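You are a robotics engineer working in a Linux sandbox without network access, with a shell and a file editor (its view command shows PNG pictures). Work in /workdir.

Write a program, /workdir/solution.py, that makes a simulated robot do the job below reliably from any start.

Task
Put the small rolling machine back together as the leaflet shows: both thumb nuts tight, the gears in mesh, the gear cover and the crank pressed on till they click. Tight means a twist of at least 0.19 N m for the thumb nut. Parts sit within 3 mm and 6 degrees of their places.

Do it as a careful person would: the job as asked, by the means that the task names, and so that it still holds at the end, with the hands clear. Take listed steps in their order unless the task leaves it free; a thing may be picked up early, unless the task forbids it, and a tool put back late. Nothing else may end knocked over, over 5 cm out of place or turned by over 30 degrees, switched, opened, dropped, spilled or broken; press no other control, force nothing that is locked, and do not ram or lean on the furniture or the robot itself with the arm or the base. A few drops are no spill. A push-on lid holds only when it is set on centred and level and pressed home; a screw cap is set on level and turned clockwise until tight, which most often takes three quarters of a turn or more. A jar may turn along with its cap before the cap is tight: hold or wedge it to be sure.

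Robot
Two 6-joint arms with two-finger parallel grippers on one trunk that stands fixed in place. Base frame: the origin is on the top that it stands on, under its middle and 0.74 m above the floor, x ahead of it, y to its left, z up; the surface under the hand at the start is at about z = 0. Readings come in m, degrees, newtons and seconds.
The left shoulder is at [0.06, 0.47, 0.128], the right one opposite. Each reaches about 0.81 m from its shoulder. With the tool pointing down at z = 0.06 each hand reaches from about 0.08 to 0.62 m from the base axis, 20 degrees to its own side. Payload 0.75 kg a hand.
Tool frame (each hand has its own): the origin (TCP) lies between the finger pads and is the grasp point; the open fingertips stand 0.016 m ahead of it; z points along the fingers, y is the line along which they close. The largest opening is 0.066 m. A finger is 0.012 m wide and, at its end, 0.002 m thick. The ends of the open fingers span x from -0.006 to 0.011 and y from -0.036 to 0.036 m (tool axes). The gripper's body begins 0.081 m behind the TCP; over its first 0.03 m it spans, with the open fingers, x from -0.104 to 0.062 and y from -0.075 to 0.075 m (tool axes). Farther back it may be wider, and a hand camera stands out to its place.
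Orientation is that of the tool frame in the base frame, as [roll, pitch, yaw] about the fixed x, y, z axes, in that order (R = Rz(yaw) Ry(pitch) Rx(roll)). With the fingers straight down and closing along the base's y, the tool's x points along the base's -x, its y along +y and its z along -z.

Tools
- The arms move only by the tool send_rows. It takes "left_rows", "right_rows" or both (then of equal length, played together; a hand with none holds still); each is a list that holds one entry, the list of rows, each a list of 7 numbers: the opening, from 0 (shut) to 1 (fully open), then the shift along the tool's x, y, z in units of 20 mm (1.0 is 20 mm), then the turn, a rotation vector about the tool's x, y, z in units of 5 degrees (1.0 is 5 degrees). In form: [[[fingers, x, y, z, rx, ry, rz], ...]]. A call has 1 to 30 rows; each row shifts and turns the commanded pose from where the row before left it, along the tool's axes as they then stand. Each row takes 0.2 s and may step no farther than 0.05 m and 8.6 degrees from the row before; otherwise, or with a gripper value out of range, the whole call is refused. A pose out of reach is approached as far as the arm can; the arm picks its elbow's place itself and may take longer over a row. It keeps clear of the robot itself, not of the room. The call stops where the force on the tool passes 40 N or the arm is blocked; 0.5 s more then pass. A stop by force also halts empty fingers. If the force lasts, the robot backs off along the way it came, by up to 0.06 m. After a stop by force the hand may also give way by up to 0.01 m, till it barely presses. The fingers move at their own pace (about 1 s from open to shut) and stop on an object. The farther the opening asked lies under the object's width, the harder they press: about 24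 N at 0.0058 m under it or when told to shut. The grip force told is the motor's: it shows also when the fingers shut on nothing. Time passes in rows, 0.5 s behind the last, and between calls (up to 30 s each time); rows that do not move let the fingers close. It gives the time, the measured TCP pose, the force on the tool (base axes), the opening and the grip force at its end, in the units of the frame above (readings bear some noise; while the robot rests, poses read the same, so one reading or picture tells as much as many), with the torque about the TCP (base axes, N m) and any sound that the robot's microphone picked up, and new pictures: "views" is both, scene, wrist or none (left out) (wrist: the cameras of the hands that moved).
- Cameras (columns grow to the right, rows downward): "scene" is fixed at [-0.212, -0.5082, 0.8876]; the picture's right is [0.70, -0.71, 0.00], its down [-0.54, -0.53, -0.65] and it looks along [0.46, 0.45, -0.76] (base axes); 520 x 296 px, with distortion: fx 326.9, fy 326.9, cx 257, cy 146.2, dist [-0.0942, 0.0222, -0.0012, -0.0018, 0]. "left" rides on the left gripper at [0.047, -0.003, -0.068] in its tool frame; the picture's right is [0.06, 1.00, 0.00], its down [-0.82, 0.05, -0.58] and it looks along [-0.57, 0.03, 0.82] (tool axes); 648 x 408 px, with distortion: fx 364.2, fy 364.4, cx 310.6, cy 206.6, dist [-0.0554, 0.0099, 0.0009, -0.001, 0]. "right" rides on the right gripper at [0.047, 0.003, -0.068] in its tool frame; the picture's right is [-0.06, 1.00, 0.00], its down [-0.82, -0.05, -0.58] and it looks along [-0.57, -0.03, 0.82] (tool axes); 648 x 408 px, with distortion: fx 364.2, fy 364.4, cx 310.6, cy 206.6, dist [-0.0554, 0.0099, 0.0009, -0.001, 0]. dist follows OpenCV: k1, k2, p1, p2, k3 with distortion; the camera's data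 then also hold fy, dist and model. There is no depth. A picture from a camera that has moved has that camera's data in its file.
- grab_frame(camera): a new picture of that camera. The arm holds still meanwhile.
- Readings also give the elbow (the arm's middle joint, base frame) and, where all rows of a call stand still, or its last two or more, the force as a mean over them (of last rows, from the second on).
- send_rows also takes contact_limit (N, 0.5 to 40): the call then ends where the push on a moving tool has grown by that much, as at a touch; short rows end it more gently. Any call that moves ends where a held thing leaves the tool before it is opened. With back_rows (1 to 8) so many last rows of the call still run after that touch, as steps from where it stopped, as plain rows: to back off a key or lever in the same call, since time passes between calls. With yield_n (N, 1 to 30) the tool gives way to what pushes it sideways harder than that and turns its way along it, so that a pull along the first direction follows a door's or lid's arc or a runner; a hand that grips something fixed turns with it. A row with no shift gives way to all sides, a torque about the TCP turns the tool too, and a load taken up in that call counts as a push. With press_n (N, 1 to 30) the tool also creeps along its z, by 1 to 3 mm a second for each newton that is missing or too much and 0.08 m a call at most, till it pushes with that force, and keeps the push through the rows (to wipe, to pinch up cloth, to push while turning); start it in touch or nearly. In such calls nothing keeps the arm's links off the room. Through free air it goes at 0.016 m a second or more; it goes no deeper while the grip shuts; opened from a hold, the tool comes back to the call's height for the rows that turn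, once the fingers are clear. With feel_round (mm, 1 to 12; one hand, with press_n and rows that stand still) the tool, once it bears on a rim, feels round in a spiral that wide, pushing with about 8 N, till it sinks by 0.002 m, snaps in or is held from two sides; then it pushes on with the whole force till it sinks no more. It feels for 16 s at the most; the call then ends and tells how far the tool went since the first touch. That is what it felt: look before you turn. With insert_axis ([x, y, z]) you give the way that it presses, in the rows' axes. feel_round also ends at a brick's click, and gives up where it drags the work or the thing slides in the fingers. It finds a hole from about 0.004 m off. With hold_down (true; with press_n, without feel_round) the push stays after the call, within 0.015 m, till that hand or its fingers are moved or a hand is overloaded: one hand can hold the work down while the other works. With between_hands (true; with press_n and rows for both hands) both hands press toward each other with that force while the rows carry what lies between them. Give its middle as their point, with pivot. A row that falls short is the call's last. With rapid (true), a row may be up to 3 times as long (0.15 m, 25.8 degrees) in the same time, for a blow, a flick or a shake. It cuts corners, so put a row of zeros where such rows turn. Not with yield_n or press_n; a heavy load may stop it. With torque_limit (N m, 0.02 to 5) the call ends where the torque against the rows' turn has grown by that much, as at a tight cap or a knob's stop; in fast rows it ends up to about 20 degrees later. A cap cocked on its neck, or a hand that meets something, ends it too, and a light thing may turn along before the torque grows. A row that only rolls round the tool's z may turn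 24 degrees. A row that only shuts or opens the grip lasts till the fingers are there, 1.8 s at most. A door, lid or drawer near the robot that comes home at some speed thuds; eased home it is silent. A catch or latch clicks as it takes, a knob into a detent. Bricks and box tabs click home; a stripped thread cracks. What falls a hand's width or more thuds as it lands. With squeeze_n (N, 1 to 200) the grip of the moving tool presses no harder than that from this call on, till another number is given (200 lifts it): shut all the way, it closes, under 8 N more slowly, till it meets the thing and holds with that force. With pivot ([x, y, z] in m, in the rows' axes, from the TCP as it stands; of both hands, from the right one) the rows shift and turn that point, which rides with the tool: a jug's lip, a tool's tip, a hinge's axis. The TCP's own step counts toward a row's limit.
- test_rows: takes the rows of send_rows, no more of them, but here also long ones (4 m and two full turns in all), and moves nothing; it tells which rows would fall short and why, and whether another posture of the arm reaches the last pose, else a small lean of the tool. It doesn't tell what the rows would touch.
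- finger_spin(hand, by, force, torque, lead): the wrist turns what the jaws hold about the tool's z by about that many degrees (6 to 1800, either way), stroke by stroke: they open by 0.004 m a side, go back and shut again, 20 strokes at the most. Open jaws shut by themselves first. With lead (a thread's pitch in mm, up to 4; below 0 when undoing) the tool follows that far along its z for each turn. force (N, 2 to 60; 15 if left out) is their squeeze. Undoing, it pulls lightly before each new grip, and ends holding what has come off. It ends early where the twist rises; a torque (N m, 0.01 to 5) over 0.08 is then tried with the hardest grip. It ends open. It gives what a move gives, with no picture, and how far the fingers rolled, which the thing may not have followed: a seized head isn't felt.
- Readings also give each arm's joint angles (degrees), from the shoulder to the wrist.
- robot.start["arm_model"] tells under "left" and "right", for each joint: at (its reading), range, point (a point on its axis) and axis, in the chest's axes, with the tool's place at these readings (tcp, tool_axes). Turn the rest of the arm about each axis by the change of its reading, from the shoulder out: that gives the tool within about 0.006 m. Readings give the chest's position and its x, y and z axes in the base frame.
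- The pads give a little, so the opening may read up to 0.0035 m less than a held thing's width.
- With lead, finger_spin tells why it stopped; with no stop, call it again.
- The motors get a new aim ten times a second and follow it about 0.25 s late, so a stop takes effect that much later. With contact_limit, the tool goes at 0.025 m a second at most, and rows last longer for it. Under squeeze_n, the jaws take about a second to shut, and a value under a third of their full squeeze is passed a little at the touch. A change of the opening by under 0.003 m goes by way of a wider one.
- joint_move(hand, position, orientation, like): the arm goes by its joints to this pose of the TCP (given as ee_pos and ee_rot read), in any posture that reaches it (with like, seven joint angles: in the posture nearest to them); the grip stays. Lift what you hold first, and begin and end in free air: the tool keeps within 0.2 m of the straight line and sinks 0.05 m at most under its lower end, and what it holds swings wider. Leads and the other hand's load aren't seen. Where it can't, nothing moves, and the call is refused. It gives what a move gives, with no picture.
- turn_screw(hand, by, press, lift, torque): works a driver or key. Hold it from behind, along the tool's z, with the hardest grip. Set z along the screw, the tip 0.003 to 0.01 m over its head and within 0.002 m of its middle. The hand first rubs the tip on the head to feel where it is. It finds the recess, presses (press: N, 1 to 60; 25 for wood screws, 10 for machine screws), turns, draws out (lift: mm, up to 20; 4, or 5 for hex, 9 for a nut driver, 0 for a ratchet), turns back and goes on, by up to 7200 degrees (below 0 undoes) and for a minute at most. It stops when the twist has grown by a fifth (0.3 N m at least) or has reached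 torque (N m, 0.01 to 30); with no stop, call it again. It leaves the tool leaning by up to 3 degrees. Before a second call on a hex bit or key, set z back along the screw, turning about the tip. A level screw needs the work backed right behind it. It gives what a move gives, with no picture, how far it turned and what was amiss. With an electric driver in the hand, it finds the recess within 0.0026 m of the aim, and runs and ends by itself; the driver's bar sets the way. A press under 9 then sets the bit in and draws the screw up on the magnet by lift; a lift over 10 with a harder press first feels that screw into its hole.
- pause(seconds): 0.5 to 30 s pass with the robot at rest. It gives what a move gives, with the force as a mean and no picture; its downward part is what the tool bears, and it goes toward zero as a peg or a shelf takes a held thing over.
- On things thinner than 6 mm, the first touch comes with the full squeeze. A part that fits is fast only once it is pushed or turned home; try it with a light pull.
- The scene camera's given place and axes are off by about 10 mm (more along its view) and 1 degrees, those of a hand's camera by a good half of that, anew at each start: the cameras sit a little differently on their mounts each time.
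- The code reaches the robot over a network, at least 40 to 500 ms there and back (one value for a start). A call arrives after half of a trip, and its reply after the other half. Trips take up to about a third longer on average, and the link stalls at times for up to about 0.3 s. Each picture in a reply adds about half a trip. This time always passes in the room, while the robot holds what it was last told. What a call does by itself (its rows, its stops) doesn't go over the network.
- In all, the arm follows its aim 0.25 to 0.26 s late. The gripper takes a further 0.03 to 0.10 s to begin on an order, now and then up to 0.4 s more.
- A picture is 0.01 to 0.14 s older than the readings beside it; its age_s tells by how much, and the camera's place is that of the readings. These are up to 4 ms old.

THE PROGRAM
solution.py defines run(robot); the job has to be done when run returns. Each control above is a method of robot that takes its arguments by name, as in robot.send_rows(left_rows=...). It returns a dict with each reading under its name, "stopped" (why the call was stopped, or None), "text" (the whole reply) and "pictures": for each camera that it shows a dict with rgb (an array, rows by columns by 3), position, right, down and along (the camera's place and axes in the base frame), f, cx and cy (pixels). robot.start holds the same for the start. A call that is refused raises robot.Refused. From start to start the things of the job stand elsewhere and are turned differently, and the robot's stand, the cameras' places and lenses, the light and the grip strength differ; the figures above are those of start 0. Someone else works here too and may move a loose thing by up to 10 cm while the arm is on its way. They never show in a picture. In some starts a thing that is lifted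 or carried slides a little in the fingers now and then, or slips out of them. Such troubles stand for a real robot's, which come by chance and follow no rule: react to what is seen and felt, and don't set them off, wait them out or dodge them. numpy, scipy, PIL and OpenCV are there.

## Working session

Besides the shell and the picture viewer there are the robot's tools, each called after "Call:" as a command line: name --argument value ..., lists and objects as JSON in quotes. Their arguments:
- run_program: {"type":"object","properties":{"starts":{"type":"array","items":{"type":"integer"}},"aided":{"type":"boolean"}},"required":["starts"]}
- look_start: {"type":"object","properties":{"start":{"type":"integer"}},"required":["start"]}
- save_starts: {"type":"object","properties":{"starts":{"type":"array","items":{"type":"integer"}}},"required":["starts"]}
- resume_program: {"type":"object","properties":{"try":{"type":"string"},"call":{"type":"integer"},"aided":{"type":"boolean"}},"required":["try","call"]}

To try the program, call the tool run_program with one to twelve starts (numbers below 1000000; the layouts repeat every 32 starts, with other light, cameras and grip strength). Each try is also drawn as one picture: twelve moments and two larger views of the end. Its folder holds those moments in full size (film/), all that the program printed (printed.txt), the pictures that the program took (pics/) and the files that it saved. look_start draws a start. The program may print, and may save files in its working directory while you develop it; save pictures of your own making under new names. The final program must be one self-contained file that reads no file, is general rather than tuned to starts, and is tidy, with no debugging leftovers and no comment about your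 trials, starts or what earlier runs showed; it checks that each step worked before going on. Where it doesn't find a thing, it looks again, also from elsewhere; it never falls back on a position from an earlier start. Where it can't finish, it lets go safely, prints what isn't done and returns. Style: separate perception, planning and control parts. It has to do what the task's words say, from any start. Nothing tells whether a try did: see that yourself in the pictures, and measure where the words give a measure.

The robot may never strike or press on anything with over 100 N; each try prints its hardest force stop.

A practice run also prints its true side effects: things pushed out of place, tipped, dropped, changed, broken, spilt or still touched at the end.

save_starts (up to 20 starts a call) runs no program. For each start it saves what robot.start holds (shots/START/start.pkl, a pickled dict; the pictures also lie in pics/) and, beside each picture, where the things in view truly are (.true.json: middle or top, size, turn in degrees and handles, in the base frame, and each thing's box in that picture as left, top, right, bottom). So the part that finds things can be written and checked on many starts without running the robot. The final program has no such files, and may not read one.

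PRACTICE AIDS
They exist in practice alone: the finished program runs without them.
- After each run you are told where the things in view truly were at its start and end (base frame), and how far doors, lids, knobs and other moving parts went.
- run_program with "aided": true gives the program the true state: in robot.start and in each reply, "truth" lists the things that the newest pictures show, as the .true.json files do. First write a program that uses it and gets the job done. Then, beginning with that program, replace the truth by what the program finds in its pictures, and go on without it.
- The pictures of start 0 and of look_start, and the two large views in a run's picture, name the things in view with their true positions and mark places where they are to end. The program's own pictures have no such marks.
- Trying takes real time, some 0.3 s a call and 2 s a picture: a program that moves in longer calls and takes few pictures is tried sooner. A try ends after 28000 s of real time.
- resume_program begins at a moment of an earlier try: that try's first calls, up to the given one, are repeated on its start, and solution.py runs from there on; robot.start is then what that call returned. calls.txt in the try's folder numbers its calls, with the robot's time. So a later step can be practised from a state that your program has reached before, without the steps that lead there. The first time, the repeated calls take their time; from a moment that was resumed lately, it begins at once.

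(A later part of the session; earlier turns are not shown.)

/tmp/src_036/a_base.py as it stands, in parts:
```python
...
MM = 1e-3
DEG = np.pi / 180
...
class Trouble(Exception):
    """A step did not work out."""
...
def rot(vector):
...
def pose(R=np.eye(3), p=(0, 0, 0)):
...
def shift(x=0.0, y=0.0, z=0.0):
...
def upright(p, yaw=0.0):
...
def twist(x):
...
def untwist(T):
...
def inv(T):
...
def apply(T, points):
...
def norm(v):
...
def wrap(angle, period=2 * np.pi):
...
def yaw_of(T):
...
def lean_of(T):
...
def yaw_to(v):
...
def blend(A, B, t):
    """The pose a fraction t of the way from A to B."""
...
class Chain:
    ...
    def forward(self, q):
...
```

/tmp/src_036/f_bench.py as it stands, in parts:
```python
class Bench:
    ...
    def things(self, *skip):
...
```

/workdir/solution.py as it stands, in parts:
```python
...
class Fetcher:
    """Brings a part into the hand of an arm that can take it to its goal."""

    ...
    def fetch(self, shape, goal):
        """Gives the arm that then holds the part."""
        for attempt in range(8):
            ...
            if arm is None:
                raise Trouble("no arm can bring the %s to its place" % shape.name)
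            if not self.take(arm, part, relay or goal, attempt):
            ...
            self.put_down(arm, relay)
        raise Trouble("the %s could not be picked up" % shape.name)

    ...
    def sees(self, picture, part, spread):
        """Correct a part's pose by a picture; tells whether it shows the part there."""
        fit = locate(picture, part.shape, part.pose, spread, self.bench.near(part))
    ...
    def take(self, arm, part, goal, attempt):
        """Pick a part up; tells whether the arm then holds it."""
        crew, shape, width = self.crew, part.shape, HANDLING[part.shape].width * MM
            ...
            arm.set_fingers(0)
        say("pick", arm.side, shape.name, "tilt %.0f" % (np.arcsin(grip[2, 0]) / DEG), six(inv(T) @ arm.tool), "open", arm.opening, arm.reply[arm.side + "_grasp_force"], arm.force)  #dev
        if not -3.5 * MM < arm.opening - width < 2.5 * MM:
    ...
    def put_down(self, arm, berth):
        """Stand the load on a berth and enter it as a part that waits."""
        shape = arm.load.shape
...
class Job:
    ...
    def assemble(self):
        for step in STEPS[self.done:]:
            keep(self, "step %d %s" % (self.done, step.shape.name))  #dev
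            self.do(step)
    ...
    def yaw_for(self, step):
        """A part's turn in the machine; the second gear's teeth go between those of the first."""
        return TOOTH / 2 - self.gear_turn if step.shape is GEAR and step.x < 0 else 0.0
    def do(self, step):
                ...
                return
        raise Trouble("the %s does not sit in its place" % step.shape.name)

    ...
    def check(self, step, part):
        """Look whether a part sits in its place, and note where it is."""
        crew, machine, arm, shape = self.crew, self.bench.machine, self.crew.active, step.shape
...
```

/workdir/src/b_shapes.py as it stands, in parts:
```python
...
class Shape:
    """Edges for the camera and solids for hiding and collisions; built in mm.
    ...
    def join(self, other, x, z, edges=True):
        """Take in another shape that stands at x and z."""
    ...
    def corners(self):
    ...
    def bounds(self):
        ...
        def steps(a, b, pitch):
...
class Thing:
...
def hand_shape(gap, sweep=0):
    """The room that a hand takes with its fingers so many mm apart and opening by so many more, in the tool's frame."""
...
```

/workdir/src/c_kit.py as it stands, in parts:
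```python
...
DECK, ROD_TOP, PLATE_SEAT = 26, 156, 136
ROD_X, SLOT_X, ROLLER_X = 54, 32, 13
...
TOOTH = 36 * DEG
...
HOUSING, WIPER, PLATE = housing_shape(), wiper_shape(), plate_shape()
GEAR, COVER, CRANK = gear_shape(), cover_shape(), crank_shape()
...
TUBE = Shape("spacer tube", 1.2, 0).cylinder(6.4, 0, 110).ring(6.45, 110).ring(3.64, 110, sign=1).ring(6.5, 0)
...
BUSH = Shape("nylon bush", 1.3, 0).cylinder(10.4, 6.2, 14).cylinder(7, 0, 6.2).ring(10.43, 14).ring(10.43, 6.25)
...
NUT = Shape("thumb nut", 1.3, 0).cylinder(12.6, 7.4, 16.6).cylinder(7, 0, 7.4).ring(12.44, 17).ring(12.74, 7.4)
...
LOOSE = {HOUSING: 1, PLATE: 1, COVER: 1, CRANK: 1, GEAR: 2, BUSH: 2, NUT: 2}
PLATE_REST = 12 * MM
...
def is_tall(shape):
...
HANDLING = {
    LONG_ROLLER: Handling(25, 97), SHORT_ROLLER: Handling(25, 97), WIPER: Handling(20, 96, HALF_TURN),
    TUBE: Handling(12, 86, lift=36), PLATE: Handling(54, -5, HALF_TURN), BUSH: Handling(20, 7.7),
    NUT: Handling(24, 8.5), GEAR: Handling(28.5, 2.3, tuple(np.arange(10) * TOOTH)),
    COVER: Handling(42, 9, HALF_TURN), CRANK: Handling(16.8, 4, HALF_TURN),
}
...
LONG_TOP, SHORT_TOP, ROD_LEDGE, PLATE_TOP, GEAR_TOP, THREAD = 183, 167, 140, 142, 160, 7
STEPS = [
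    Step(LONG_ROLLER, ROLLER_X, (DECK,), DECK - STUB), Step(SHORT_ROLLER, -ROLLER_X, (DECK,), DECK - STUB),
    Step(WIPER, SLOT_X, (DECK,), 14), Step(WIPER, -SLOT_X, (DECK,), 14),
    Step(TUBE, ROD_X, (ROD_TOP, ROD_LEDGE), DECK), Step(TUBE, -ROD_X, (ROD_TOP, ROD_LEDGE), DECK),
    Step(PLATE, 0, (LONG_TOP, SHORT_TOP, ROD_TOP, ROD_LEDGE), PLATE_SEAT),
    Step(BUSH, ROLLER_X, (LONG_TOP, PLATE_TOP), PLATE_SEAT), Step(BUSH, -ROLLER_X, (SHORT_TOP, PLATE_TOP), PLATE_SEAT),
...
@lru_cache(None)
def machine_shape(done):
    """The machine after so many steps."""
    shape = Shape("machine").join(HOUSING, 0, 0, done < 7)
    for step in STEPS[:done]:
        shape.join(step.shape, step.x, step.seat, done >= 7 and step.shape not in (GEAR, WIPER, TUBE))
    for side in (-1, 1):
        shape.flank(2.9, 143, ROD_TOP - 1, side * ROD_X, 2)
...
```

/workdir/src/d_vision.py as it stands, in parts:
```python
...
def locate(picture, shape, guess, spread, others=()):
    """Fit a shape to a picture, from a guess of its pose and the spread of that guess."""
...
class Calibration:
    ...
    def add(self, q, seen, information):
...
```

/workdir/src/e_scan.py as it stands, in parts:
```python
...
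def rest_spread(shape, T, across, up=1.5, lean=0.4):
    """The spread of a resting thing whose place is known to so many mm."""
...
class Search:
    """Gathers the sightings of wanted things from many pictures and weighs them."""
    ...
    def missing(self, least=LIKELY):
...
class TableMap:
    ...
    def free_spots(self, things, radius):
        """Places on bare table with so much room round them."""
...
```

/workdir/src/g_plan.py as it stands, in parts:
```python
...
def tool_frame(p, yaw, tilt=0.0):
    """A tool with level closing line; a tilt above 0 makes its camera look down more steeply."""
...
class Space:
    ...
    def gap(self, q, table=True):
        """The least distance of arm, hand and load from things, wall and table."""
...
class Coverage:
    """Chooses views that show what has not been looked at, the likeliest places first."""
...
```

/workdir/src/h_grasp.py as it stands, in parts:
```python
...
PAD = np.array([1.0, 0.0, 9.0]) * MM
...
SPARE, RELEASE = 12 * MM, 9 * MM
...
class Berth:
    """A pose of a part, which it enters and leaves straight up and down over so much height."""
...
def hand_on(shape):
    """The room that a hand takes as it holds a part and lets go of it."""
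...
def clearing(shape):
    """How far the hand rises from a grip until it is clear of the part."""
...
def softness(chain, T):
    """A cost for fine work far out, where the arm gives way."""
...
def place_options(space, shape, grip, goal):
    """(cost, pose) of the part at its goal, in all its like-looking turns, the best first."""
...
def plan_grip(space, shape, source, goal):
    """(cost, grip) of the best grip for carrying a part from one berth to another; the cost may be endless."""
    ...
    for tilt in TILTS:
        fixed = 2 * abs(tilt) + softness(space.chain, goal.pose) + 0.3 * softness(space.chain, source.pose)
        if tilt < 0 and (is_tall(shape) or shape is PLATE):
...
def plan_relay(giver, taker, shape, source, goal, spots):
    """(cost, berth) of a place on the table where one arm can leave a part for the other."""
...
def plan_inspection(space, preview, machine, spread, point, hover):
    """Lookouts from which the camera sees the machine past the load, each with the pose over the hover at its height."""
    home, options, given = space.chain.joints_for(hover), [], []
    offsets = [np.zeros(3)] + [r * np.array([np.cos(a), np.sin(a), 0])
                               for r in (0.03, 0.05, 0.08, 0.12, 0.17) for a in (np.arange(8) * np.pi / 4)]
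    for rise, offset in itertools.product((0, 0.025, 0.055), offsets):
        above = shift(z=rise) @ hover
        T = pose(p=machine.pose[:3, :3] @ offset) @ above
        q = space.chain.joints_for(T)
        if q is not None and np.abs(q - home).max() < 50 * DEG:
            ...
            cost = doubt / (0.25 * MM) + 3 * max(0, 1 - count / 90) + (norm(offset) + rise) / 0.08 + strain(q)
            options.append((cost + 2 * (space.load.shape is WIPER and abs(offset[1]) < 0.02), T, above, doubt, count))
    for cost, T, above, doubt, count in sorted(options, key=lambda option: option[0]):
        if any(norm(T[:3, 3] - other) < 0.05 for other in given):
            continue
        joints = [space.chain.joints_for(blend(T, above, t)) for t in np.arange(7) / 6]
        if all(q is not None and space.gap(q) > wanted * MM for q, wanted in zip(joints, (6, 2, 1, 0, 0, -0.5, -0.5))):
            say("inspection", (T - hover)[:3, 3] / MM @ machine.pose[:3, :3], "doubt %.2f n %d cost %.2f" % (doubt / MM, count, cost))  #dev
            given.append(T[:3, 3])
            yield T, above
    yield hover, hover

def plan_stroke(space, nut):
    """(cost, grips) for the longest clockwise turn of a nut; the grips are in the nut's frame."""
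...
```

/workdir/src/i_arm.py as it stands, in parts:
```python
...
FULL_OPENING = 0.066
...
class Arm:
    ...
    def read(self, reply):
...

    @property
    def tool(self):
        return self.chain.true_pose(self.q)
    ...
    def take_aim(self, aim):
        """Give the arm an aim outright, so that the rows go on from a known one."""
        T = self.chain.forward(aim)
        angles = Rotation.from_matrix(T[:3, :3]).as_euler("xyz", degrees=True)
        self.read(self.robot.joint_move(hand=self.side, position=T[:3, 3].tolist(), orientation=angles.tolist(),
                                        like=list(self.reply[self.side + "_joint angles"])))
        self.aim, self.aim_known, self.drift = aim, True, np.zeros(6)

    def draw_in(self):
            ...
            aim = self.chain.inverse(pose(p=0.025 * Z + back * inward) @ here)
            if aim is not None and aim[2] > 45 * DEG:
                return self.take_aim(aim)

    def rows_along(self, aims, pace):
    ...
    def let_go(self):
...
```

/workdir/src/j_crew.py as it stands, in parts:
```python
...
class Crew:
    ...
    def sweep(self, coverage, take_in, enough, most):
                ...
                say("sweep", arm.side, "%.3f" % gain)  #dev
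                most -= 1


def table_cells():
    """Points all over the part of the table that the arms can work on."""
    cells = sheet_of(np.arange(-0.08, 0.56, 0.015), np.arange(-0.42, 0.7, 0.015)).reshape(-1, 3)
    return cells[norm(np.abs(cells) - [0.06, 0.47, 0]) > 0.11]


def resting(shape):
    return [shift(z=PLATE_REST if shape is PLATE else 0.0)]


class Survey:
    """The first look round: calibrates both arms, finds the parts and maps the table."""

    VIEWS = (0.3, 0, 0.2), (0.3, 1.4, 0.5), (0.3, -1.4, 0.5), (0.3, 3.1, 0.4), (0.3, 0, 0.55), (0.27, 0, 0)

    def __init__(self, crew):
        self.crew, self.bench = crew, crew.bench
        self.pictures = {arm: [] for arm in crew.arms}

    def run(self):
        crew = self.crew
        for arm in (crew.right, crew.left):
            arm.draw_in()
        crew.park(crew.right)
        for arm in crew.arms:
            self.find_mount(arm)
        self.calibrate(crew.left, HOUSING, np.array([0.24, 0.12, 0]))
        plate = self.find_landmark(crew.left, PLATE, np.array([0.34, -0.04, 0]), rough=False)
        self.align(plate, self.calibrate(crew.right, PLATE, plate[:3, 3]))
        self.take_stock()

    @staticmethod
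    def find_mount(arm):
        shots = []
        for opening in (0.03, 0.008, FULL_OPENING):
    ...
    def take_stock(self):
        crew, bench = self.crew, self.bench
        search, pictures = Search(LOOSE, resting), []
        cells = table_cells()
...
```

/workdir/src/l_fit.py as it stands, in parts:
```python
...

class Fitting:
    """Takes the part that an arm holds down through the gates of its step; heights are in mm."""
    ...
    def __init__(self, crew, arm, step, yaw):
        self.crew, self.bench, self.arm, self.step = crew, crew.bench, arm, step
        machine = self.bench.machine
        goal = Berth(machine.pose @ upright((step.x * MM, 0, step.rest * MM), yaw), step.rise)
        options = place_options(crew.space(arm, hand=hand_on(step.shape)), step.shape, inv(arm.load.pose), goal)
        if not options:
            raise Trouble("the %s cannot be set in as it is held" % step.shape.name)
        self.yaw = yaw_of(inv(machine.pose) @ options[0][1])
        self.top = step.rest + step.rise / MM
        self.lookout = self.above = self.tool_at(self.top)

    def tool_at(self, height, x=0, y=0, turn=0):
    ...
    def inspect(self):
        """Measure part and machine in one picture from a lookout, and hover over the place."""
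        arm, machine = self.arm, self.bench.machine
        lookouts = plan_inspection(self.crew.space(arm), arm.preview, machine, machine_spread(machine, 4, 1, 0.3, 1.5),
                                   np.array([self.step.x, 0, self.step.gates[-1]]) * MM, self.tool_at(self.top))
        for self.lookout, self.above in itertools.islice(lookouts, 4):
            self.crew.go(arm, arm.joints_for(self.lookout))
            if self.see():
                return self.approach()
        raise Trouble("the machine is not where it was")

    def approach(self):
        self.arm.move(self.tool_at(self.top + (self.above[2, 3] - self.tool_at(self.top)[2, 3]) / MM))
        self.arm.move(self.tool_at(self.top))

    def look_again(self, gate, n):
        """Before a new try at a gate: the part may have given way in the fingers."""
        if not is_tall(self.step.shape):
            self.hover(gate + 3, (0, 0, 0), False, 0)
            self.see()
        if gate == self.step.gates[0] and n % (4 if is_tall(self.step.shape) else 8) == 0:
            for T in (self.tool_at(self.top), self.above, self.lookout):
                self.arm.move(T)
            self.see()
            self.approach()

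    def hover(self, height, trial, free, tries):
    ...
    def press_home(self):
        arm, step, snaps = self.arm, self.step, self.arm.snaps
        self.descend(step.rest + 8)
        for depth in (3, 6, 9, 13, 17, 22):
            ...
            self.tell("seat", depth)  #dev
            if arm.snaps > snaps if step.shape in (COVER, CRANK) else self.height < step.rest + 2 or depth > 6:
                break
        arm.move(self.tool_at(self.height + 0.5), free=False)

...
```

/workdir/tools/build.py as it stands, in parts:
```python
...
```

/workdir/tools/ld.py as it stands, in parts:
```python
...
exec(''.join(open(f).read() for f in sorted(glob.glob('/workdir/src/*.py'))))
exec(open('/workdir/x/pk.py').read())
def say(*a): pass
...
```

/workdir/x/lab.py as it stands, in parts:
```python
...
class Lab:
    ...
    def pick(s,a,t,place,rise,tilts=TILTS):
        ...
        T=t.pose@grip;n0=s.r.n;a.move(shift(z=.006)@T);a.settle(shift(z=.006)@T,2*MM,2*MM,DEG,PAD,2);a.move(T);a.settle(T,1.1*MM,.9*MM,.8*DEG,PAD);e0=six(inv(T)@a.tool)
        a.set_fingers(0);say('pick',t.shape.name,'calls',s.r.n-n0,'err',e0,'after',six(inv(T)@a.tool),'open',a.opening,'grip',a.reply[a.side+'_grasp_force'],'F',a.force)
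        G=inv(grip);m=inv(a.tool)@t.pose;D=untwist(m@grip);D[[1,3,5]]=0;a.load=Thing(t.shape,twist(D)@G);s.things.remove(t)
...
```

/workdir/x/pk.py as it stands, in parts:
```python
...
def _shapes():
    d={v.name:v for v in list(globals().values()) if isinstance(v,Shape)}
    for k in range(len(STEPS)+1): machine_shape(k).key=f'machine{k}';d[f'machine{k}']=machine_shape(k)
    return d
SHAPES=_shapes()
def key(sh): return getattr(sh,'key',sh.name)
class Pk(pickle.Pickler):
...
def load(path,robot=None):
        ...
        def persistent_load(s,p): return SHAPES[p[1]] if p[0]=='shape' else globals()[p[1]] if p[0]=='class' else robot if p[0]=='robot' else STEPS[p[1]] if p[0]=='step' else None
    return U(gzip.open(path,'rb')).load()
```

```bash
cd /workdir; cat > tools/sub.py <<'E'
def sub(path, old, new, count=1):
    path='/workdir/src/'+path if '/' not in path else path
    s=open(path).read()
    assert s.count(old)==count, (path, old, s.count(old))
    open(path,'w').write(s.replace(old,new))
E
python - <<'E'
exec(open('/workdir/tools/sub.py').read())
sub('i_arm.py','''        """Give the arm an aim outright, so that the rows go on from a known one."""
        T = self.chain.forward(aim)
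        angles = Rotation.from_matrix(T[:3, :3]).as_euler("xyz", degrees=True)
        self.read(self.robot.joint_move(hand=self.side, position=T[:3, 3].tolist(), orientation=angles.tolist(),
                                        like=list(self.reply[self.side + "_joint angles"])))
        self.aim, self.aim_known, self.drift = aim, True, np.zeros(6)
''','''        """Give the arm an aim outright, so that the rows go on from a known one; tells whether it took it."""
        T = self.chain.forward(aim)
        angles = Rotation.from_matrix(T[:3, :3]).as_euler("xyz", degrees=True)
        try:
            self.read(self.robot.joint_move(hand=self.side, position=T[:3, 3].tolist(), orientation=angles.tolist(),
                                            like=list(self.reply[self.side + "_joint angles"])))
        except self.robot.Refused:
            return False
        self.aim, self.aim_known, self.drift = aim, True, np.zeros(6)
        return True
''')
sub('i_arm.py','''            if aim is not None and aim[2] > 45 * DEG:
                return self.take_aim(aim)
''','''            if aim is not None and aim[2] > 45 * DEG and self.take_aim(aim):
                return
''')
sub('c_kit.py','''def machine_shape(done):
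    """The machine after so many steps."""
    shape = Shape("machine").join(HOUSING, 0, 0, done < 7)
    for step in STEPS[:done]:
        shape.join(step.shape, step.x, step.seat, done >= 7 and step.shape not in (GEAR, WIPER, TUBE))
''','''def machine_shape(done, without=None):
    """The machine after so many steps, if need be without the part of one of them."""
    shape = Shape("machine").join(HOUSING, 0, 0, done < 7)
    for step in STEPS[:done]:
        if step is not without:
            shape.join(step.shape, step.x, step.seat, done >= 7 and step.shape not in (GEAR, WIPER, TUBE))
''')
sub('c_kit.py','''    @property
    def rise(self):''','''    def place(self, yaw=0.0):
        """The part's pose in the machine when it has been set on."""
        return upright((self.x * MM, 0, self.rest * MM), yaw)

    @property
    def rise(self):''')
open('/workdir/src/h_grasp.py','a').write('''

def plan_nudge(space, machine, side):
    """(cost, poses) on which shut fingertips reach in beside a wiper that leans outward and push it upright."""
    best = np.inf, None
    for quarter, tilt, height in itertools.product((1, -1), (40, -40, 55, -55, 70, -70), (80, 62)):
        face = quarter * np.sign(tilt)
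        T = tool_frame((0, 0, 0), quarter * np.pi / 2, tilt * DEG) @ shift(-(8.7 if tilt > 0 else -1.2) * MM, 0, -16 * MM)
        poses = [machine @ pose(p=np.array([side * (SLOT_X + x), face * y, height]) * MM) @ T
                 for x, y in ((12, 55), (12, 6), (5.5, 6))]
        joints = [space.chain.joints_for(T) for T in poses]
        if all(q is not None and space.gap(q) > gap * MM for q, gap in zip(joints, (10, 1, -3))):
            cost = max(map(strain, joints)) + softness(space.chain, machine) + abs(tilt) / 90
            best = min(best, (cost, poses), key=lambda option: option[0])
    return best
''')
E
cat > src/k_fetch.py <<'E'


# ---------------------------------------------------------------------------
# Control: fetching parts
# ---------------------------------------------------------------------------

class Fetcher:
    """Brings a part into the hand of an arm that can take it to its goal."""

    RELAY_COST = 1.5

    def __init__(self, crew):
        self.crew, self.bench = crew, crew.bench
        self.source, self.failures = None, {}

    def fetch(self, shape, goal, twins_goal):
        """Gives the arm that then holds the part."""
        self.failures = dict.fromkeys(self.crew.arms, 0)
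        for _ in range(9):
            if not any(part.shape is shape for part in self.bench.parts):
                self.find_again(shape, self.bench.machine.middle)
            arm, part, relay = self.choose([part for part in self.bench.parts if part.shape is shape], goal, twins_goal)
            if not self.take(arm, part, relay or goal):
                self.failures[arm] += 1
            elif relay is None:
                return arm
            else:
                self.put_down(arm, relay)
        raise Trouble("the %s could not be picked up" % shape.name)

    def choose(self, parts, goal, twins_goal):
        """(arm, part, relay) for the part that suits the goal best, with an eye to where its twin has to go."""
        plans = []
        for part in parts:
            cost, arm, relay = self.plan(part, goal)
            if twins_goal and is_tall(part.shape):
                cost += sum(min(self.plan(twin, twins_goal)[0], 50) for twin in parts if twin is not part)
            plans.append((cost, arm, part, relay))
        cost, *best = min(plans, key=lambda plan: plan[0])
        if cost == np.inf:
            raise Trouble("no arm can bring the %s to its place" % parts[0].shape.name)
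        return best

    def space(self, arm, part):
        return self.crew.space(arm, part, hand=hand_on(part.shape))

    def berth_of(self, part):
        if self.bench.machine.distance(part.middle) < 8 * MM:
            return Berth(part.pose, max((LONG_TOP if part.pose[2, 3] > 0.1 else DECK) * MM + 8 * MM - part.pose[2, 3], 0))
        return Berth(part.pose, HANDLING[part.shape].lift * MM)

    def plan(self, part, goal):
        """(cost, arm, relay): who takes the part, and where it is left for the other arm, if it must be."""
        crew, shape, source = self.crew, part.shape, self.berth_of(part)
        spaces = {arm: self.space(arm, part) for arm in crew.arms}
        plans = [(plan_grip(spaces[arm], shape, source, goal)[0] + self.failures[arm], arm, None) for arm in crew.arms]
        if min(plan[0] for plan in plans) > self.RELAY_COST + 1.5 and shape in LOOSE:
            taker = min(crew.arms, key=lambda arm: softness(arm.chain, goal.pose))
            giver = crew.other(taker)
            cost, relay = plan_relay(spaces[giver], spaces[taker], shape, source, goal, self.spots(part))
            plans.append((cost + self.RELAY_COST + self.failures[giver], giver, relay))
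        say("plans", shape.name, ["%.1f" % plan[0] for plan in plans])  #dev
        return min(plans, key=lambda plan: plan[0])

    def spots(self, part):
        radius = norm(part.shape.corners[:, :2]).max()
        for margin in (0.04, 0.025, 0.012):
            spots = self.bench.table.free_spots(self.bench.things(part), radius + margin)
            spots = spots[(spots[:, 0] > 0.1) & (np.abs(spots[:, 1]) < 0.25)]
            if len(spots) > 5:
                break
        return spots

    def sees(self, picture, part, spread):
        """Correct a part's pose by a picture; tells whether it shows the part there."""
        fit = locate(picture, part.shape, part.pose, spread, self.bench.near(part))
        if fit.support < 0.5 or fit.count < 16:
            return False
        if part.shape in (BUSH, NUT, GEAR) and part.pose[2, 3] < 5 * MM:
            # The size of so small a thing tells less of its distance than the table does.
            sight = fit.pose[:3, 3] - picture.pose[:3, 3]
            fit.pose[:3, 3] += 0.65 * (part.pose[2, 3] - fit.pose[2, 3]) * sight / sight[2]
        part.pose = fit.pose
        return True

    def sight(self, arm, part):
        """Look at a part from near by; if it is not there, search for it and tell so."""
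        shape, pictures = part.shape, []
        top = apply(part.pose, [0, 0, shape.bounds[1, 2] - 5 * MM])
        arm.set_fingers(FULL_OPENING)
        for distance, bearing, across in ((0.15, 0, 5), (0.2, 1, 9), (0.2, -1, 9)):
            picture = self.crew.look(arm, top, distance + 0.03 * (shape is PLATE), bearing + self.failures[arm] // 2, 0.4,
                                     self.bench.near(part))
            if picture:
                if self.sees(picture, part, rest_spread(shape, part.pose, across, 1.5, 1.5 if is_tall(shape) else 0.3)):
                    return True
                pictures.append(picture)
        if pictures:
            say("MISSING", shape.name)  #dev
            self.bench.parts.remove(part)
            self.find_again(shape, part.middle, pictures)
        return not pictures

    def take(self, arm, part, goal):
        """Pick a part up; tells whether the arm then holds it."""
        crew, shape, width = self.crew, part.shape, HANDLING[part.shape].width * MM
        if not self.sight(arm, part):
            return False
        self.source = self.berth_of(part)
        _, grip = plan_grip(self.space(arm, part), shape, self.source, goal)
        if grip is None:
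            return False
        arm.set_fingers(width + SPARE)
        crew.go(arm, arm.joints_for(shift(z=max(clearing(shape), 0.025)) @ part.pose @ grip))
        if not self.sees(arm.picture(), part, rest_spread(shape, part.pose, 1.4, 0.8, 0.3)):
            return False
        T = part.pose @ grip
        stopped = arm.move(shift(z=6 * MM) @ T)
        arm.settle(shift(z=6 * MM) @ T, 2 * MM, 2 * MM, DEG, PAD, 2)
        stopped = stopped or arm.move(T)
        arm.settle(T, 1.1 * MM, 0.9 * MM, 0.8 * DEG, PAD)
        if not stopped and norm(apply(arm.tool, PAD) - apply(T, PAD)) < 3.5 * MM:
            arm.set_fingers(0)
        say("pick", arm.side, shape.name, "tilt %.0f" % (np.arcsin(grip[2, 0]) / DEG), six(inv(T) @ arm.tool), "open", arm.opening, arm.reply[arm.side + "_grasp_force"], arm.force)  #dev
        if not -3.5 * MM < arm.opening - width < 2.5 * MM:
            arm.set_fingers(width + SPARE)
            arm.move(shift(z=clearing(shape)) @ T)
            arm.aim_known = False
            return False
        astray = untwist(inv(arm.tool) @ T) * [1, 0, 1, 0, 1, shape is CRANK]
        arm.load = Thing(shape, twist(astray) @ inv(grip))
        self.bench.parts.remove(part)
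        arm.move(shift(z=self.source.rise) @ arm.tool)
        arm.see_load(arm.picture(), fresh=True)
        return True

    def put_down(self, arm, berth):
        """Stand the load on a berth and enter it as a part that waits."""
        shape = arm.load.shape
        options = place_options(self.crew.space(arm, hand=hand_on(shape)), shape, inv(arm.load.pose), berth)
        place = options[0][1] if options else berth.pose
        self.crew.go(arm, arm.joints_for(shift(z=berth.rise) @ place @ inv(arm.load.pose)))
        arm.see_load(arm.picture())
        T = place @ inv(arm.load.pose)
        arm.move(shift(z=berth.rise) @ T)
        arm.settle(shift(z=berth.rise) @ T, point=arm.load.pose[:3, 3], up=3 * MM, tries=3)
        arm.move(shift(z=-1.5 * MM) @ T, pace=0.005, free=False)
        part = arm.let_go()
        part.pose = upright([*part.pose[:2, 3], place[2, 3]], yaw_of(part.pose))
        self.bench.parts.append(part)
        arm.move(shift(z=max(clearing(shape), 0.025)) @ arm.tool)

    def find_again(self, shape, near, pictures=()):
        """Look for a part that has been moved or dropped, and enter it."""
        self.bench.parts.append(self.crew.look_for(shape, near, self.bench.things(), pictures))
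        say("FOUND", shape.name, six(self.bench.parts[-1].pose))  #dev
E
python - <<'E'
exec(open('/workdir/tools/sub.py').read())
sub('j_crew.py','''                most -= 1


def table_cells():''','''                most -= 1

    def look_for(self, shape, near, known, pictures=(), most=30):
        """Search the table for a thing, first round a likely place."""
        search, cells = Search({shape: 1}, resting, known), table_cells()
        for picture in pictures:
            search.add(picture)
        for arm in self.arms:
            if not arm.load:
                arm.set_fingers(FULL_OPENING)
            arm.picture()
        coverage = Coverage(cells, np.exp(-norm((cells - near)[:, :2]) / 0.09), self.arms)
        self.sweep(coverage, search.add, lambda _: not search.missing(0.3), most)
        if search.missing():
            raise Trouble("the %s is lost" % shape.name)
        return search.found()[0]

    def find_machine(self):
        """The machine is not where it was: search for it from a safe height."""
        bench, machine = self.bench, self.bench.machine
        bench.floor = bench.FOG
        found = self.look_for(machine.shape, machine.middle, bench.things(machine))
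        machine.pose, bench.floor = upright(found.pose[:3, 3] * [1, 1, 0], yaw_of(found.pose)), 0.0
        say("FOUND machine", six(machine.pose))  #dev


def table_cells():''')
sub('j_crew.py','''    return [shift(z=PLATE_REST if shape is PLATE else 0.0)]
''','''    """The ways in which a thing may rest; the first is that in which it is laid out."""
    return [shift(z=PLATE_REST), np.eye(4)] if shape is PLATE else [np.eye(4)]
''')
sub('j_crew.py','Search(LOOSE, resting), []','Search(LOOSE, lambda shape: resting(shape)[:1]), []')
sub('h_grasp.py','0.3 * softness(space.chain, source.pose)','0.45 * softness(space.chain, source.pose)')

sub('l_fit.py','''        self.crew, self.bench, self.arm, self.step = crew, crew.bench, arm, step
        machine = self.bench.machine
        goal = Berth(machine.pose @ upright((step.x * MM, 0, step.rest * MM), yaw), step.rise)
        options = place_options(crew.space(arm, hand=hand_on(step.shape)), step.shape, inv(arm.load.pose), goal)
        if not options:
            raise Trouble("the %s cannot be set in as it is held" % step.shape.name)
        self.yaw = yaw_of(inv(machine.pose) @ options[0][1])
        self.top = step.rest + step.rise / MM
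        self.lookout = self.above = self.tool_at(self.top)
''','''        self.crew, self.bench, self.arm, self.step, self.yaw = crew, crew.bench, arm, step, yaw
        self.top, self.snaps = step.rest + step.rise / MM, arm.snaps
''')
sub('l_fit.py','''    def run(self):
        self.inspect()
        for gate in self.step.gates:
            self.pass_gate(gate)
        self.press_home()
''','''    def run(self):
        """Set the part in; where that fails, it is lifted out of the machine again."""
        self.inspect()
        try:
            for gate in self.step.gates:
                self.pass_gate(gate)
            self.press_home()
        except Trouble:
            if self.arm.load:
                self.lift_out()
            raise

    def lift_out(self):
        self.arm.move(shift(z=max(self.top - self.height, 0) * MM) @ self.arm.tool, pace=0.006, free=False)
''')
sub('l_fit.py','''        arm, machine = self.arm, self.bench.machine
        lookouts = plan_inspection(self.crew.space(arm), arm.preview, machine, machine_spread(machine, 4, 1, 0.3, 1.5),
                                   np.array([self.step.x, 0, self.step.gates[-1]]) * MM, self.tool_at(self.top))
        for self.lookout, self.above in itertools.islice(lookouts, 4):
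            self.crew.go(arm, arm.joints_for(self.lookout))
            if self.see():
                return self.approach()
        raise Trouble("the machine is not where it was")

    def approach(self):
        self.arm.move(self.tool_at(self.top + (self.above[2, 3] - self.tool_at(self.top)[2, 3]) / MM))
        self.arm.move(self.tool_at(self.top))

    def look_again(self, gate, n):
        """Before a new try at a gate: the part may have given way in the fingers."""
        if not is_tall(self.step.shape):
            self.hover(gate + 3, (0, 0, 0), False, 0)
            self.see()
        if gate == self.step.gates[0] and n % (4 if is_tall(self.step.shape) else 8) == 0:
            for T in (self.tool_at(self.top), self.above, self.lookout):
                self.arm.move(T)
            self.see()
            self.approach()
''','''        crew, arm, step, machine = self.crew, self.arm, self.step, self.bench.machine
        options = place_options(crew.space(arm, hand=hand_on(step.shape)), step.shape, inv(arm.load.pose),
                                Berth(machine.pose @ step.place(self.yaw), step.rise))
        if options:
            self.yaw = yaw_of(inv(machine.pose) @ options[0][1])
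        elif not is_tall(step.shape):
            raise Trouble("the %s cannot be set in as it is held" % step.shape.name)
        lookouts = plan_inspection(crew.space(arm), arm.preview, machine, machine_spread(machine, 4, 1, 0.3, 1.5),
                                   np.array([step.x, 0, step.gates[-1]]) * MM, self.tool_at(self.top))
        for lookout, rise in itertools.islice(lookouts, 4):
            crew.go(arm, arm.joints_for(lookout))
            if self.see():
                arm.move(shift(z=rise) @ self.tool_at(self.top))
                arm.move(self.tool_at(self.top))
                return
        crew.find_machine()
        raise Trouble("the machine is not where it was")

    def look_again(self, gate, n):
        """Before a new try at a gate: the part may have given way in the fingers."""
        if gate == self.step.gates[0] and n % (4 if is_tall(self.step.shape) else 8) == 0:
            self.lift_out()
            self.inspect()
        elif not is_tall(self.step.shape):
            self.hover(gate + 3, (0, 0, 0), False, 0)
            self.see()
''')
sub('l_fit.py','''        arm, step, snaps = self.arm, self.step, self.arm.snaps
''','''        arm, step = self.arm, self.step
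''')
sub('l_fit.py','''            if arm.snaps > snaps if step.shape in (COVER, CRANK) else self.height < step.rest + 2 or depth > 6:
                break
''','''            if arm.snaps > self.snaps if step.shape in (COVER, CRANK) else self.height < step.rest + 2 or depth > 6:
                break
        else:
            if self.height > step.rest:
                raise Trouble("the %s does not click home" % step.shape.name)
''')
sub('h_grasp.py','''    """Lookouts from which the camera sees the machine past the load, each with the pose over the hover at its height."""''','''    """Lookouts from which the camera sees the machine past the load, each with its height over the hover."""''')
sub('h_grasp.py','''    home, options, given = space.chain.joints_for(hover), [], []
''','''    home, options, given = space.chain.joints_for(hover), [], []
    if home is None:
        return
''')
sub('h_grasp.py','''        above = shift(z=rise) @ hover
        T = pose(p=machine.pose[:3, :3] @ offset) @ above
''','''        T = pose(p=machine.pose[:3, :3] @ offset + rise * Z) @ hover
''')
sub('h_grasp.py','T, above, doubt, count))','T, rise))')
sub('h_grasp.py','for cost, T, above, doubt, count in sorted','for cost, T, rise in sorted')
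sub('h_grasp.py','blend(T, above, t)','blend(T, shift(z=rise) @ hover, t)')
sub('h_grasp.py','''"doubt %.2f n %d cost %.2f" % (doubt / MM, count, cost))''','''"cost %.2f" % cost)''')
sub('h_grasp.py','''            yield T, above
    yield hover, hover''','''            yield T, rise
    yield hover, 0.0''')
sub('h_grasp.py','''    if home is None:
        return
''','''    if home is None:
        raise Trouble("the machine is out of reach")
''')
open('/workdir/src/l_fit.py','a').write('''

def nudge_wiper(crew, step):
    """Push a wiper that leans outward in its slot upright with the shut fingertips."""
    machine, side = crew.bench.machine, np.sign(step.x)
    plans = [(*plan_nudge(crew.space(arm, hand=hand_shape(0)), machine.pose, side), arm) for arm in crew.arms]
    _, poses, arm = min(plans, key=lambda plan: plan[0])
    if poses is None:
        raise Trouble("no arm can reach the wiper that leans")
    arm.set_fingers(0)
    crew.go(arm, arm.joints_for(poses[0]))
    before = machine.pose
    see_machine(crew.bench, arm.picture(), [])
    outside, beside, pushed = (machine.pose @ inv(before) @ T for T in poses)
    near = blend(beside, outside, 0.25)
    arm.move(near)
    arm.settle(near, 0.7 * MM, 2 * MM, DEG)
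    for T in (beside, pushed, pushed, beside):
        arm.move(T, pace=0.002)
        say("NOTE nudge" if T is pushed else "  nudge", arm.side, apply(inv(machine.pose) @ arm.tool, [4 * MM, 0, 16 * MM]) / MM, arm.force)  #dev
    arm.move(outside)
''')
sub('l_fit.py','''class Fitting:''','''def see_fitted(picture, machine, step, yaw):
    """How a part stands off its place, as a pose in the place's frame; None if the picture does not show it."""
    place, shape = machine.pose @ step.place(yaw), step.shape
    guesses = [place @ pose(rot(lean * DEG * Y)) for lean in ((-4, -2, 0, 2, 4) if shape is WIPER else (0,))]
    fit = max((locate(picture, shape, guess, rest_spread(shape, guess, 0.8, 4, 1), [machine]) for guess in guesses),
              key=lambda fit: fit.evidence)
    say("CHECK", shape.name, "%.2f" % fit.support, six(inv(place) @ fit.pose), fit.count)  #dev
    return inv(place) @ fit.pose if fit.support > 0.5 and fit.count > 15 else None


class Fitting:''')
E
cat > src/m_job.py <<'E'


# ---------------------------------------------------------------------------
# Control: the steps of the leaflet
# ---------------------------------------------------------------------------

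class Job:
    def __init__(self, robot):
        self.crew = Crew(robot)
        self.bench, self.fetcher = self.crew.bench, Fetcher(self.crew)
        self.done, self.gear_turn = 0, 0.0

    def run(self):
        Survey(self.crew).run()
        self.assemble()

    def assemble(self):
        for step in STEPS[self.done:]:
            keep(self, "step %d %s" % (self.done, step.shape.name))  #dev
            self.do(step)
            self.done += 1
            self.bench.machine.shape = machine_shape(self.done)
            if step.shape is WIPER:
                self.straighten(step)
        keep(self, "step 15 wipers")  #dev
        for step in STEPS:
            if step.shape is WIPER:
                self.straighten(step)

    def goal(self, step):
        return Berth(self.bench.machine.pose @ step.place(self.yaw_for(step)), step.rise)

    def yaw_for(self, step):
        """A part's turn in the machine; the second gear's teeth go between those of the first."""
        return TOOTH / 2 - self.gear_turn if step.shape is GEAR and step.x < 0 else 0.0

    def do(self, step):
        for _ in range(6):
            try:
                part = self.set_in(step)
            except Dropped as drop:
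                say("DROPPED", step.shape.name, drop.part.middle / MM)  #dev
                self.fetcher.find_again(step.shape, drop.part.middle)
                continue
            if part and self.sits(step, part):
                if step.shape is NUT:
                    NutDriver(self.crew, part).run()
                self.bench.parts.remove(part)
                return
        raise Trouble("the %s does not sit in its place" % step.shape.name)

    def set_in(self, step):
        """Fetch a part, set it into the machine and let go of it; gives the part, or None if it was put back."""
        twins = [self.goal(later) for later in STEPS[self.done + 1:] if later.shape is step.shape]
        arm = self.fetcher.fetch(step.shape, self.goal(step), twins[0] if twins else None)
        for _ in range(3):
            try:
                Fitting(self.crew, arm, step, self.yaw_for(step)).run()
                break
            except Dropped:
                raise
            except Trouble as trouble:
                print("Trying again: %s." % trouble)
                say("NOTE", trouble)  #dev
        else:
            self.fetcher.put_down(arm, self.fetcher.source)
            return None
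        part = arm.let_go()
        self.bench.parts.append(part)
        arm.move(shift(z=max(clearing(step.shape), step.rise if step.rise < 0.06 else 0)) @ arm.tool)
        return part

    def measure(self, step, yaw):
        """How a part stands off its place, from a look across the machine; None if it is not seen there."""
        crew, machine, arm = self.crew, self.bench.machine, self.crew.active
        arm.set_fingers(FULL_OPENING)
        across = wrap(yaw_of(machine.pose) + np.pi / 2 - yaw_to(arm.chain.shoulder - machine.middle), np.pi)
        for bearing in across + np.array([0, np.pi, 0.7, -0.7]):
            middle = Thing(step.shape, machine.pose @ step.place(yaw)).middle
            picture = crew.look(arm, middle, 0.24 if is_tall(step.shape) else 0.18, bearing, 0.7)
            if picture and see_machine(self.bench, picture, []):
                off = see_fitted(picture, Thing(machine_shape(self.done, step), machine.pose), step, yaw)
                if off is not None:
                    return off
        return None

    def sits(self, step, part):
        """Look whether a part sits in its place, and note where it is."""
        shape, machine = step.shape, self.bench.machine
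        yaw = yaw_of(inv(machine.pose) @ part.pose)
        off = self.measure(step, yaw)
        if off is None:
            return not self.lies_about(part)
        part.pose = machine.pose @ step.place(yaw) @ off
        if shape is GEAR and step.x > 0:
            self.gear_turn = yaw + yaw_of(off)
        return off[2, 3] < (2.5 if shape is PLATE else 4) * MM and (shape is not CRANK or abs(yaw + yaw_of(off)) < 4 * DEG)

    def lies_about(self, part):
        """Whether a part that was felt to go home but is not seen there lies on the table; it is then entered there."""
        try:
            part.pose = self.crew.look_for(part.shape, part.middle, self.bench.things(part), most=6).pose
        except Trouble:
            return False
        return True

    def straighten(self, step):
        """A wiper can stay leaning outward in its slot; it is then pushed upright."""
        for _ in range(4):
            off = self.measure(step, 0.0)
            if off is None or np.sign(step.x) * apply(off, WIPER.bounds.mean(0))[0] < 2.2 * MM:
                return
            nudge_wiper(self.crew, step)
        raise Trouble("a wiper does not stay upright")

    def stand_clear(self):
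        """Put back what a hand still holds, and move it away from the machine."""
        for arm in self.crew.arms:
            if arm.load:
                self.fetcher.put_down(arm, self.fetcher.source)
        if self.crew.active:
            self.crew.park(self.crew.active)


def run(robot):
    job = Job(robot)
    for stage in (job.run, job.stand_clear):
        try:
            stage()
        except Exception as trouble:
            left = [step.shape.name for step in STEPS[job.done:]]
            print("Stopped: %s. Not fitted: %s." % (trouble, ", ".join(left) or "nothing"))
E
python - <<'E'
exec(open('/workdir/tools/sub.py').read())
sub('/workdir/x/pk.py','''    return d
SHAPES''','''    for k in range(len(STEPS)+1):
        for i,t in enumerate(STEPS): machine_shape(k,t).key=f'machine{k}-{i}';d[f'machine{k}-{i}']=machine_shape(k,t)
    return d
SHAPES''')
sub('/workdir/x/pk.py','''    return U(gzip.open(path,'rb')).load()''','''    o=U(gzip.open(path,'rb')).load()
    if isinstance(o[0],Job):
        o[0].fetcher.failures=dict.fromkeys(o[0].crew.arms,0)
        for a in o[0].crew.arms: a.__dict__.setdefault('aim_known',False)
    return o''')
E
cat > /tmp/a.py <<'E'
exec(open('/workdir/tools/ld.py').read())
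for d in sorted(glob.glob('runs/03[467]*')):
    try: S=pickle.load(open(d+'/shots.pkl','rb'))
    except: continue
    k=2
    for s in S:
        f=[x for x in s['fits'] if x[0]=='blue wiper' and any(o[0].startswith('machine') for o in x[4])]
        if s['tag']=='check' and f:
            m=[o for o in f[0][4]][0];M=Thing(SHAPES[m[0]],m[1]);step=STEPS[int(m[0][7:])];p=pic(s);off=see_fitted(p,M,step,0)
            h=[t for t in s['truth'] if t['name']=='end housing'];w=[apply(inv(true_pose(h[0])),t['centre'])[0]/MM-step.x for t in s['truth'] if 'wiper' in t['name']] if h else []
            print(d[5:],s['n'],step.x,None if off is None else (apply(off,WIPER.bounds.mean(0))[0]/MM).round(1),[round(float(x),1) for x in w if abs(x)<8])
E
python /tmp/a.py
```

```text
034_start17 196 32 -1.1 [0.1]
034_start17 258 -32 2.7 [1.9]
036_start17 156 32 -0.4 [0.1]
036_start17 184 -32 0.6 [-0.1]
036_start3 146 32 0.8 [0.2]
036_start3 282 -32 3.5 [-1.1]
036_start3 337 -32 1.5 [-1.1]
037_start1 153 32 0.2 [0.6]
037_start1 184 -32 0.1 [0.4]
037_start2 149 32 0.6 [0.0]
037_start3 145 32 -0.3 [-0.7]
037_start3 170 -32 -0.5 [-0.2]
037_start5 140 32 -1.6 [2.2]
037_start5 166 -32 -0.4 [0.7]
037_start6 146 32 -1.6 [-1.9]
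037_start6 172 -32 2.2 [1.9]
037_start7 159 32 0.1 [0.0]
037_start7 187 -32 0.2 [-0.0]
037_start9 164 32 3.6 [4.0]
037_start9 193 -32 -0.5 [0.0]
```

```bash
cd /workdir; sed -i 's/WIPER.bounds.mean(0))\[0\] < 2.2 \* MM/WIPER.bounds.mean(0))[0] < 2 * MM/' src/m_job.py; cat > tools/feas.py <<'E'
# offline: plan every step of the job from surveyed states: feas.py 037 [more prefixes]
exec(open('/workdir/tools/ld.py').read())
def first(d):
    f=sorted(glob.glob(d+'/state_*.gz'),key=lambda s:int(s.split('_')[-1][:-3]));return f[0] if f else None
def feas(path):
    job,n,tr=load(path);crew=job.crew;b=job.bench;f=job.fetcher;o=[];t0=time.time()
    if job.done or b.machine is None or b.rack is None: return 'no survey'
    for a in crew.arms: a.q=crew.parked(a)
    crew.active=None
    for step in STEPS:
        parts=[p for p in b.parts if p.shape is step.shape];goal=job.goal(step);tw=[job.goal(l) for l in STEPS[job.done+1:] if l.shape is step.shape]
        if not parts: o.append('?')
        else:
            try:
                arm,part,relay=f.choose(parts,goal,tw[0] if tw else None)
                c,g=plan_grip(f.space(arm,part),step.shape,f.berth_of(part),relay or goal);t=arm.side[0].upper()+'%d'%round(np.arcsin(g[2,0])/DEG)
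                if relay:
                    c2,g=plan_grip(f.space(crew.other(arm),part),step.shape,relay,goal);t+='>%d'%round(np.arcsin(g[2,0])/DEG);c=max(c,c2)
                o.append(t+('(%.0f)'%c if c>3 else ''))
            except Trouble: o.append('XXX');part=parts[0]
            b.parts.remove(part)
        if step.shape is NUT:
            nut=Thing(NUT,goal.pose);pl=[(*plan_stroke(crew.space(a,hand=hand_shape(24,7)),nut.pose),a) for a in crew.arms];c,g,a=min(pl,key=lambda p:p[0])
            o.append('[XXX]' if g is None else '[%s%d/%d]'%(a.side[0],len(g),round(180-lean_of(g[0])/DEG)))
        job.done+=1;b.machine.shape=machine_shape(job.done)
    for side in (1,-1):
        c=[plan_nudge(crew.space(a,hand=hand_shape(0)),b.machine.pose,side)[0] for a in crew.arms];o.append('n%.1f'%min(c))
    return 'w%.0f '%(b.wall/MM)+' '.join(o)+' %.0fs'%(time.time()-t0)
if __name__=='__main__':
    for d in sorted(sum((glob.glob('/workdir/runs/%s*'%a) for a in sys.argv[1:]),[])):
        if first(d): print(d[14:],feas(first(d)),flush=True)
E
python tools/feas.py 036 037
```

```text
036_start17 w632 L0 L0 L-9 L-9 L0 L0 L-9 L9 L9 L0 [l22/0] L0 [l22/0] L0 R0>0 R0>0 L0 n1.0 n1.0 13s
036_start3 w580 L0 L9 L42 L-9 L18 L0 L30(3) L9 L9 L0 [l22/0] L0 [l22/0] L0 L-9 L0 L0 n1.0 n1.6 13s
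037_start1 w576 L0 L0 L18 L-18 L9 L0 R-9(3) L9 L9 R0 [l22/0] L18 [l22/0] L-9 L-9 R-18 L0 ninf n1.4 15s
037_start2 w580 L9 L9 L30(4) L-18 L9 L18 L0 L9 L9 R-9 [l22/0] R0>0 [l22/0] L9 R-9>-9 L0 L18 n1.1 n0.8 14s
037_start3 w580 L0 L9 L42 L-9 L18 L0 L24(3) L9 L9 L0 [l22/0] L0 [l22/0] L0 L-9 L0 L0 n1.0 n1.6 14s
037_start5 w680 L0 L0 L18 L-9 L0 L0 L0 L9 L24 L0 [l22/0] L0 [l22/0] L0 L-9 R0>0 L0 n0.9 n0.9 14s
037_start6 w584 L0 L0 L-9 L-9 L0 L0 R0>-9 L9 L9 L0 [l23/0] R-18 [l22/0] L0 L-24 R0>0 L0 n1.2 n1.1 16s
037_start7 w576 L0 L9 L24(3) L-9 L0 L18 L0 L9 L30 L18 [l22/0] R0>9 [l22/0] L0 L-9 R0>0 L0 n1.1 n1.2 16s
037_start9 w572 L0 L0 L18 L-9(3) L0 L0 R0>0 L9 L9 L0 [l14/0] L0 [l22/0] L0 L0 R0>0 L0 n0.8 n0.8 13s
```

```bash
cd /workdir; cat > x/e13.py <<'E'
def run(robot):
    job,n,truth=load('/workdir/runs/037_start9/state_164.gz',Tap(robot));TAP[0].n=n
    for a in job.crew.arms: a.read(robot.start)
    try:
        job.straighten(STEPS[2]);say('RESULT done')
    except Exception: say('RESULT failed',short_trace())
    say([(t['centre'],t.get('tilt')) for t in TAP[0].truth if 'wiper' in t['name']])
    finish()
E
python tools/build.py pk dev e13
```

```text
2511 lines
```

Call:
resume_program --try "037_start9" --call 164 --aided true

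```text
start 9: the program ran to its end; ended at 450 s after 22 calls; force stops 0; side effects: none; picture: runs/039_start9/film.png
truly, at the start (base frame, m): end housing middle [0.088, 0.144, 0.078], turned -91.0 degrees; long roller middle [0.297, 0.351, 0.093], turned -99.0 degrees; short roller middle [0.288, 0.292, 0.085], turned -99.0 degrees; side plate middle [0.363, -0.108, 0.015], turned -102.0 degrees; blue wiper middle [0.228, 0.362, 0.066], turned -99.0 degrees; spacer tube middle [0.279, 0.233, 0.075], turned -99.0 degrees; brass gear middle [0.081, -0.087, 0.005], turned -137.0 degrees; blue wiper middle [0.219, 0.303, 0.066], turned -99.0 degrees; spacer tube middle [0.209, 0.243, 0.075], turned -99.0 degrees; nylon bush middle [0.294, 0.139, 0.007], turned 48.0 degrees; brass gear middle [0.396, 0.175, 0.005], turned 95.0 degrees; thumb nut middle [0.335, 0.065, 0.009], turned 97.0 degrees; thumb nut middle [0.211, 0.168, 0.009], turned 163.0 degrees; gear cover middle [0.225, -0.238, 0.013], turned 95.0 degrees; crank middle [0.357, 0.282, 0.018], turned 88.0 degrees; pine rest middle [0.363, -0.108, 0.006], turned -102.0 degrees
truly, at the end (base frame, m): end housing middle [0.088, 0.144, 0.078], turned -91.0 degrees; long roller middle [0.088, 0.131, 0.099], turned -105.0 degrees; short roller middle [0.088, 0.156, 0.091], turned -151.0 degrees; side plate middle [0.363, -0.108, 0.015], turned -102.0 degrees; blue wiper middle [0.227, 0.363, 0.066], turned -99.0 degrees; spacer tube middle [0.278, 0.234, 0.075], turned -99.0 degrees; nylon bush middle [0.14, 0.009, 0.007], turned 46.0 degrees; brass gear middle [0.081, -0.087, 0.005], turned -137.0 degrees; blue wiper middle [0.087, 0.11, 0.074], turned 89.0 degrees; spacer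 tube middle [0.209, 0.244, 0.075], turned -99.0 degrees; nylon bush middle [0.294, 0.139, 0.007], turned 48.0 degrees; thumb nut middle [0.335, 0.065, 0.009], turned 97.0 degrees; thumb nut middle [0.211, 0.168, 0.009], turned 163.0 degrees; gear cover middle [0.225, -0.238, 0.013], turned 95.0 degrees; crank middle [0.357, 0.282, 0.018], turned 88.0 degrees; clear barrel middle [0.29, -0.51, 0.056], turned -90.0 degrees
```

```bash
cd /workdir; cut -c1-200 runs/039_start9/log.txt; python tools/fits.py 039_start9 3 1 0 0 1 2
```

```text
167 retook aim [-0.09  0.18 -0.36  0.13  0.22 -0.15] [-0.11  0.17 -0.36  0.22  0.24 -0.14]
168    trk 0 see_machine machine3 0.94 167 [-0.4  0.1 -0.6  0.1  0.1  0. ]
168 CHECK blue wiper 0.99 [-0.15  0.35 -0.41 -0.11  3.68  0.45] 102
172    trk 1 see_machine machine3 0.97 62 [ 1.   0.6  1.4  0.1  0.1 -0.1]
178   nudge left [43.69  8.19 58.45] [ 1.4 -2.2 -2.2]
179 NOTE nudge left [37.27  9.58 57.6 ] [ 1.  -2.2 -0.2]
180 NOTE nudge left [37.5   9.61 59.38] [ 0.9 -1.  -0.8]
181   nudge left [43.53  9.91 60.23] [-1.4  2.2  0.2]
186    trk 2 see_machine machine3 0.92 169 [-0.9 -0.6 -0.6  0.1  0.   0.1]
186 CHECK blue wiper 0.99 [ 0.09  0.4  -0.31 -0.01  1.69  0.28] 93
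186 RESULT done
186 [([0.227, 0.363, 0.066], 0), ([0.087, 0.11, 0.074], 2)]
186 END clock 449 wall 222 cpu 2
```

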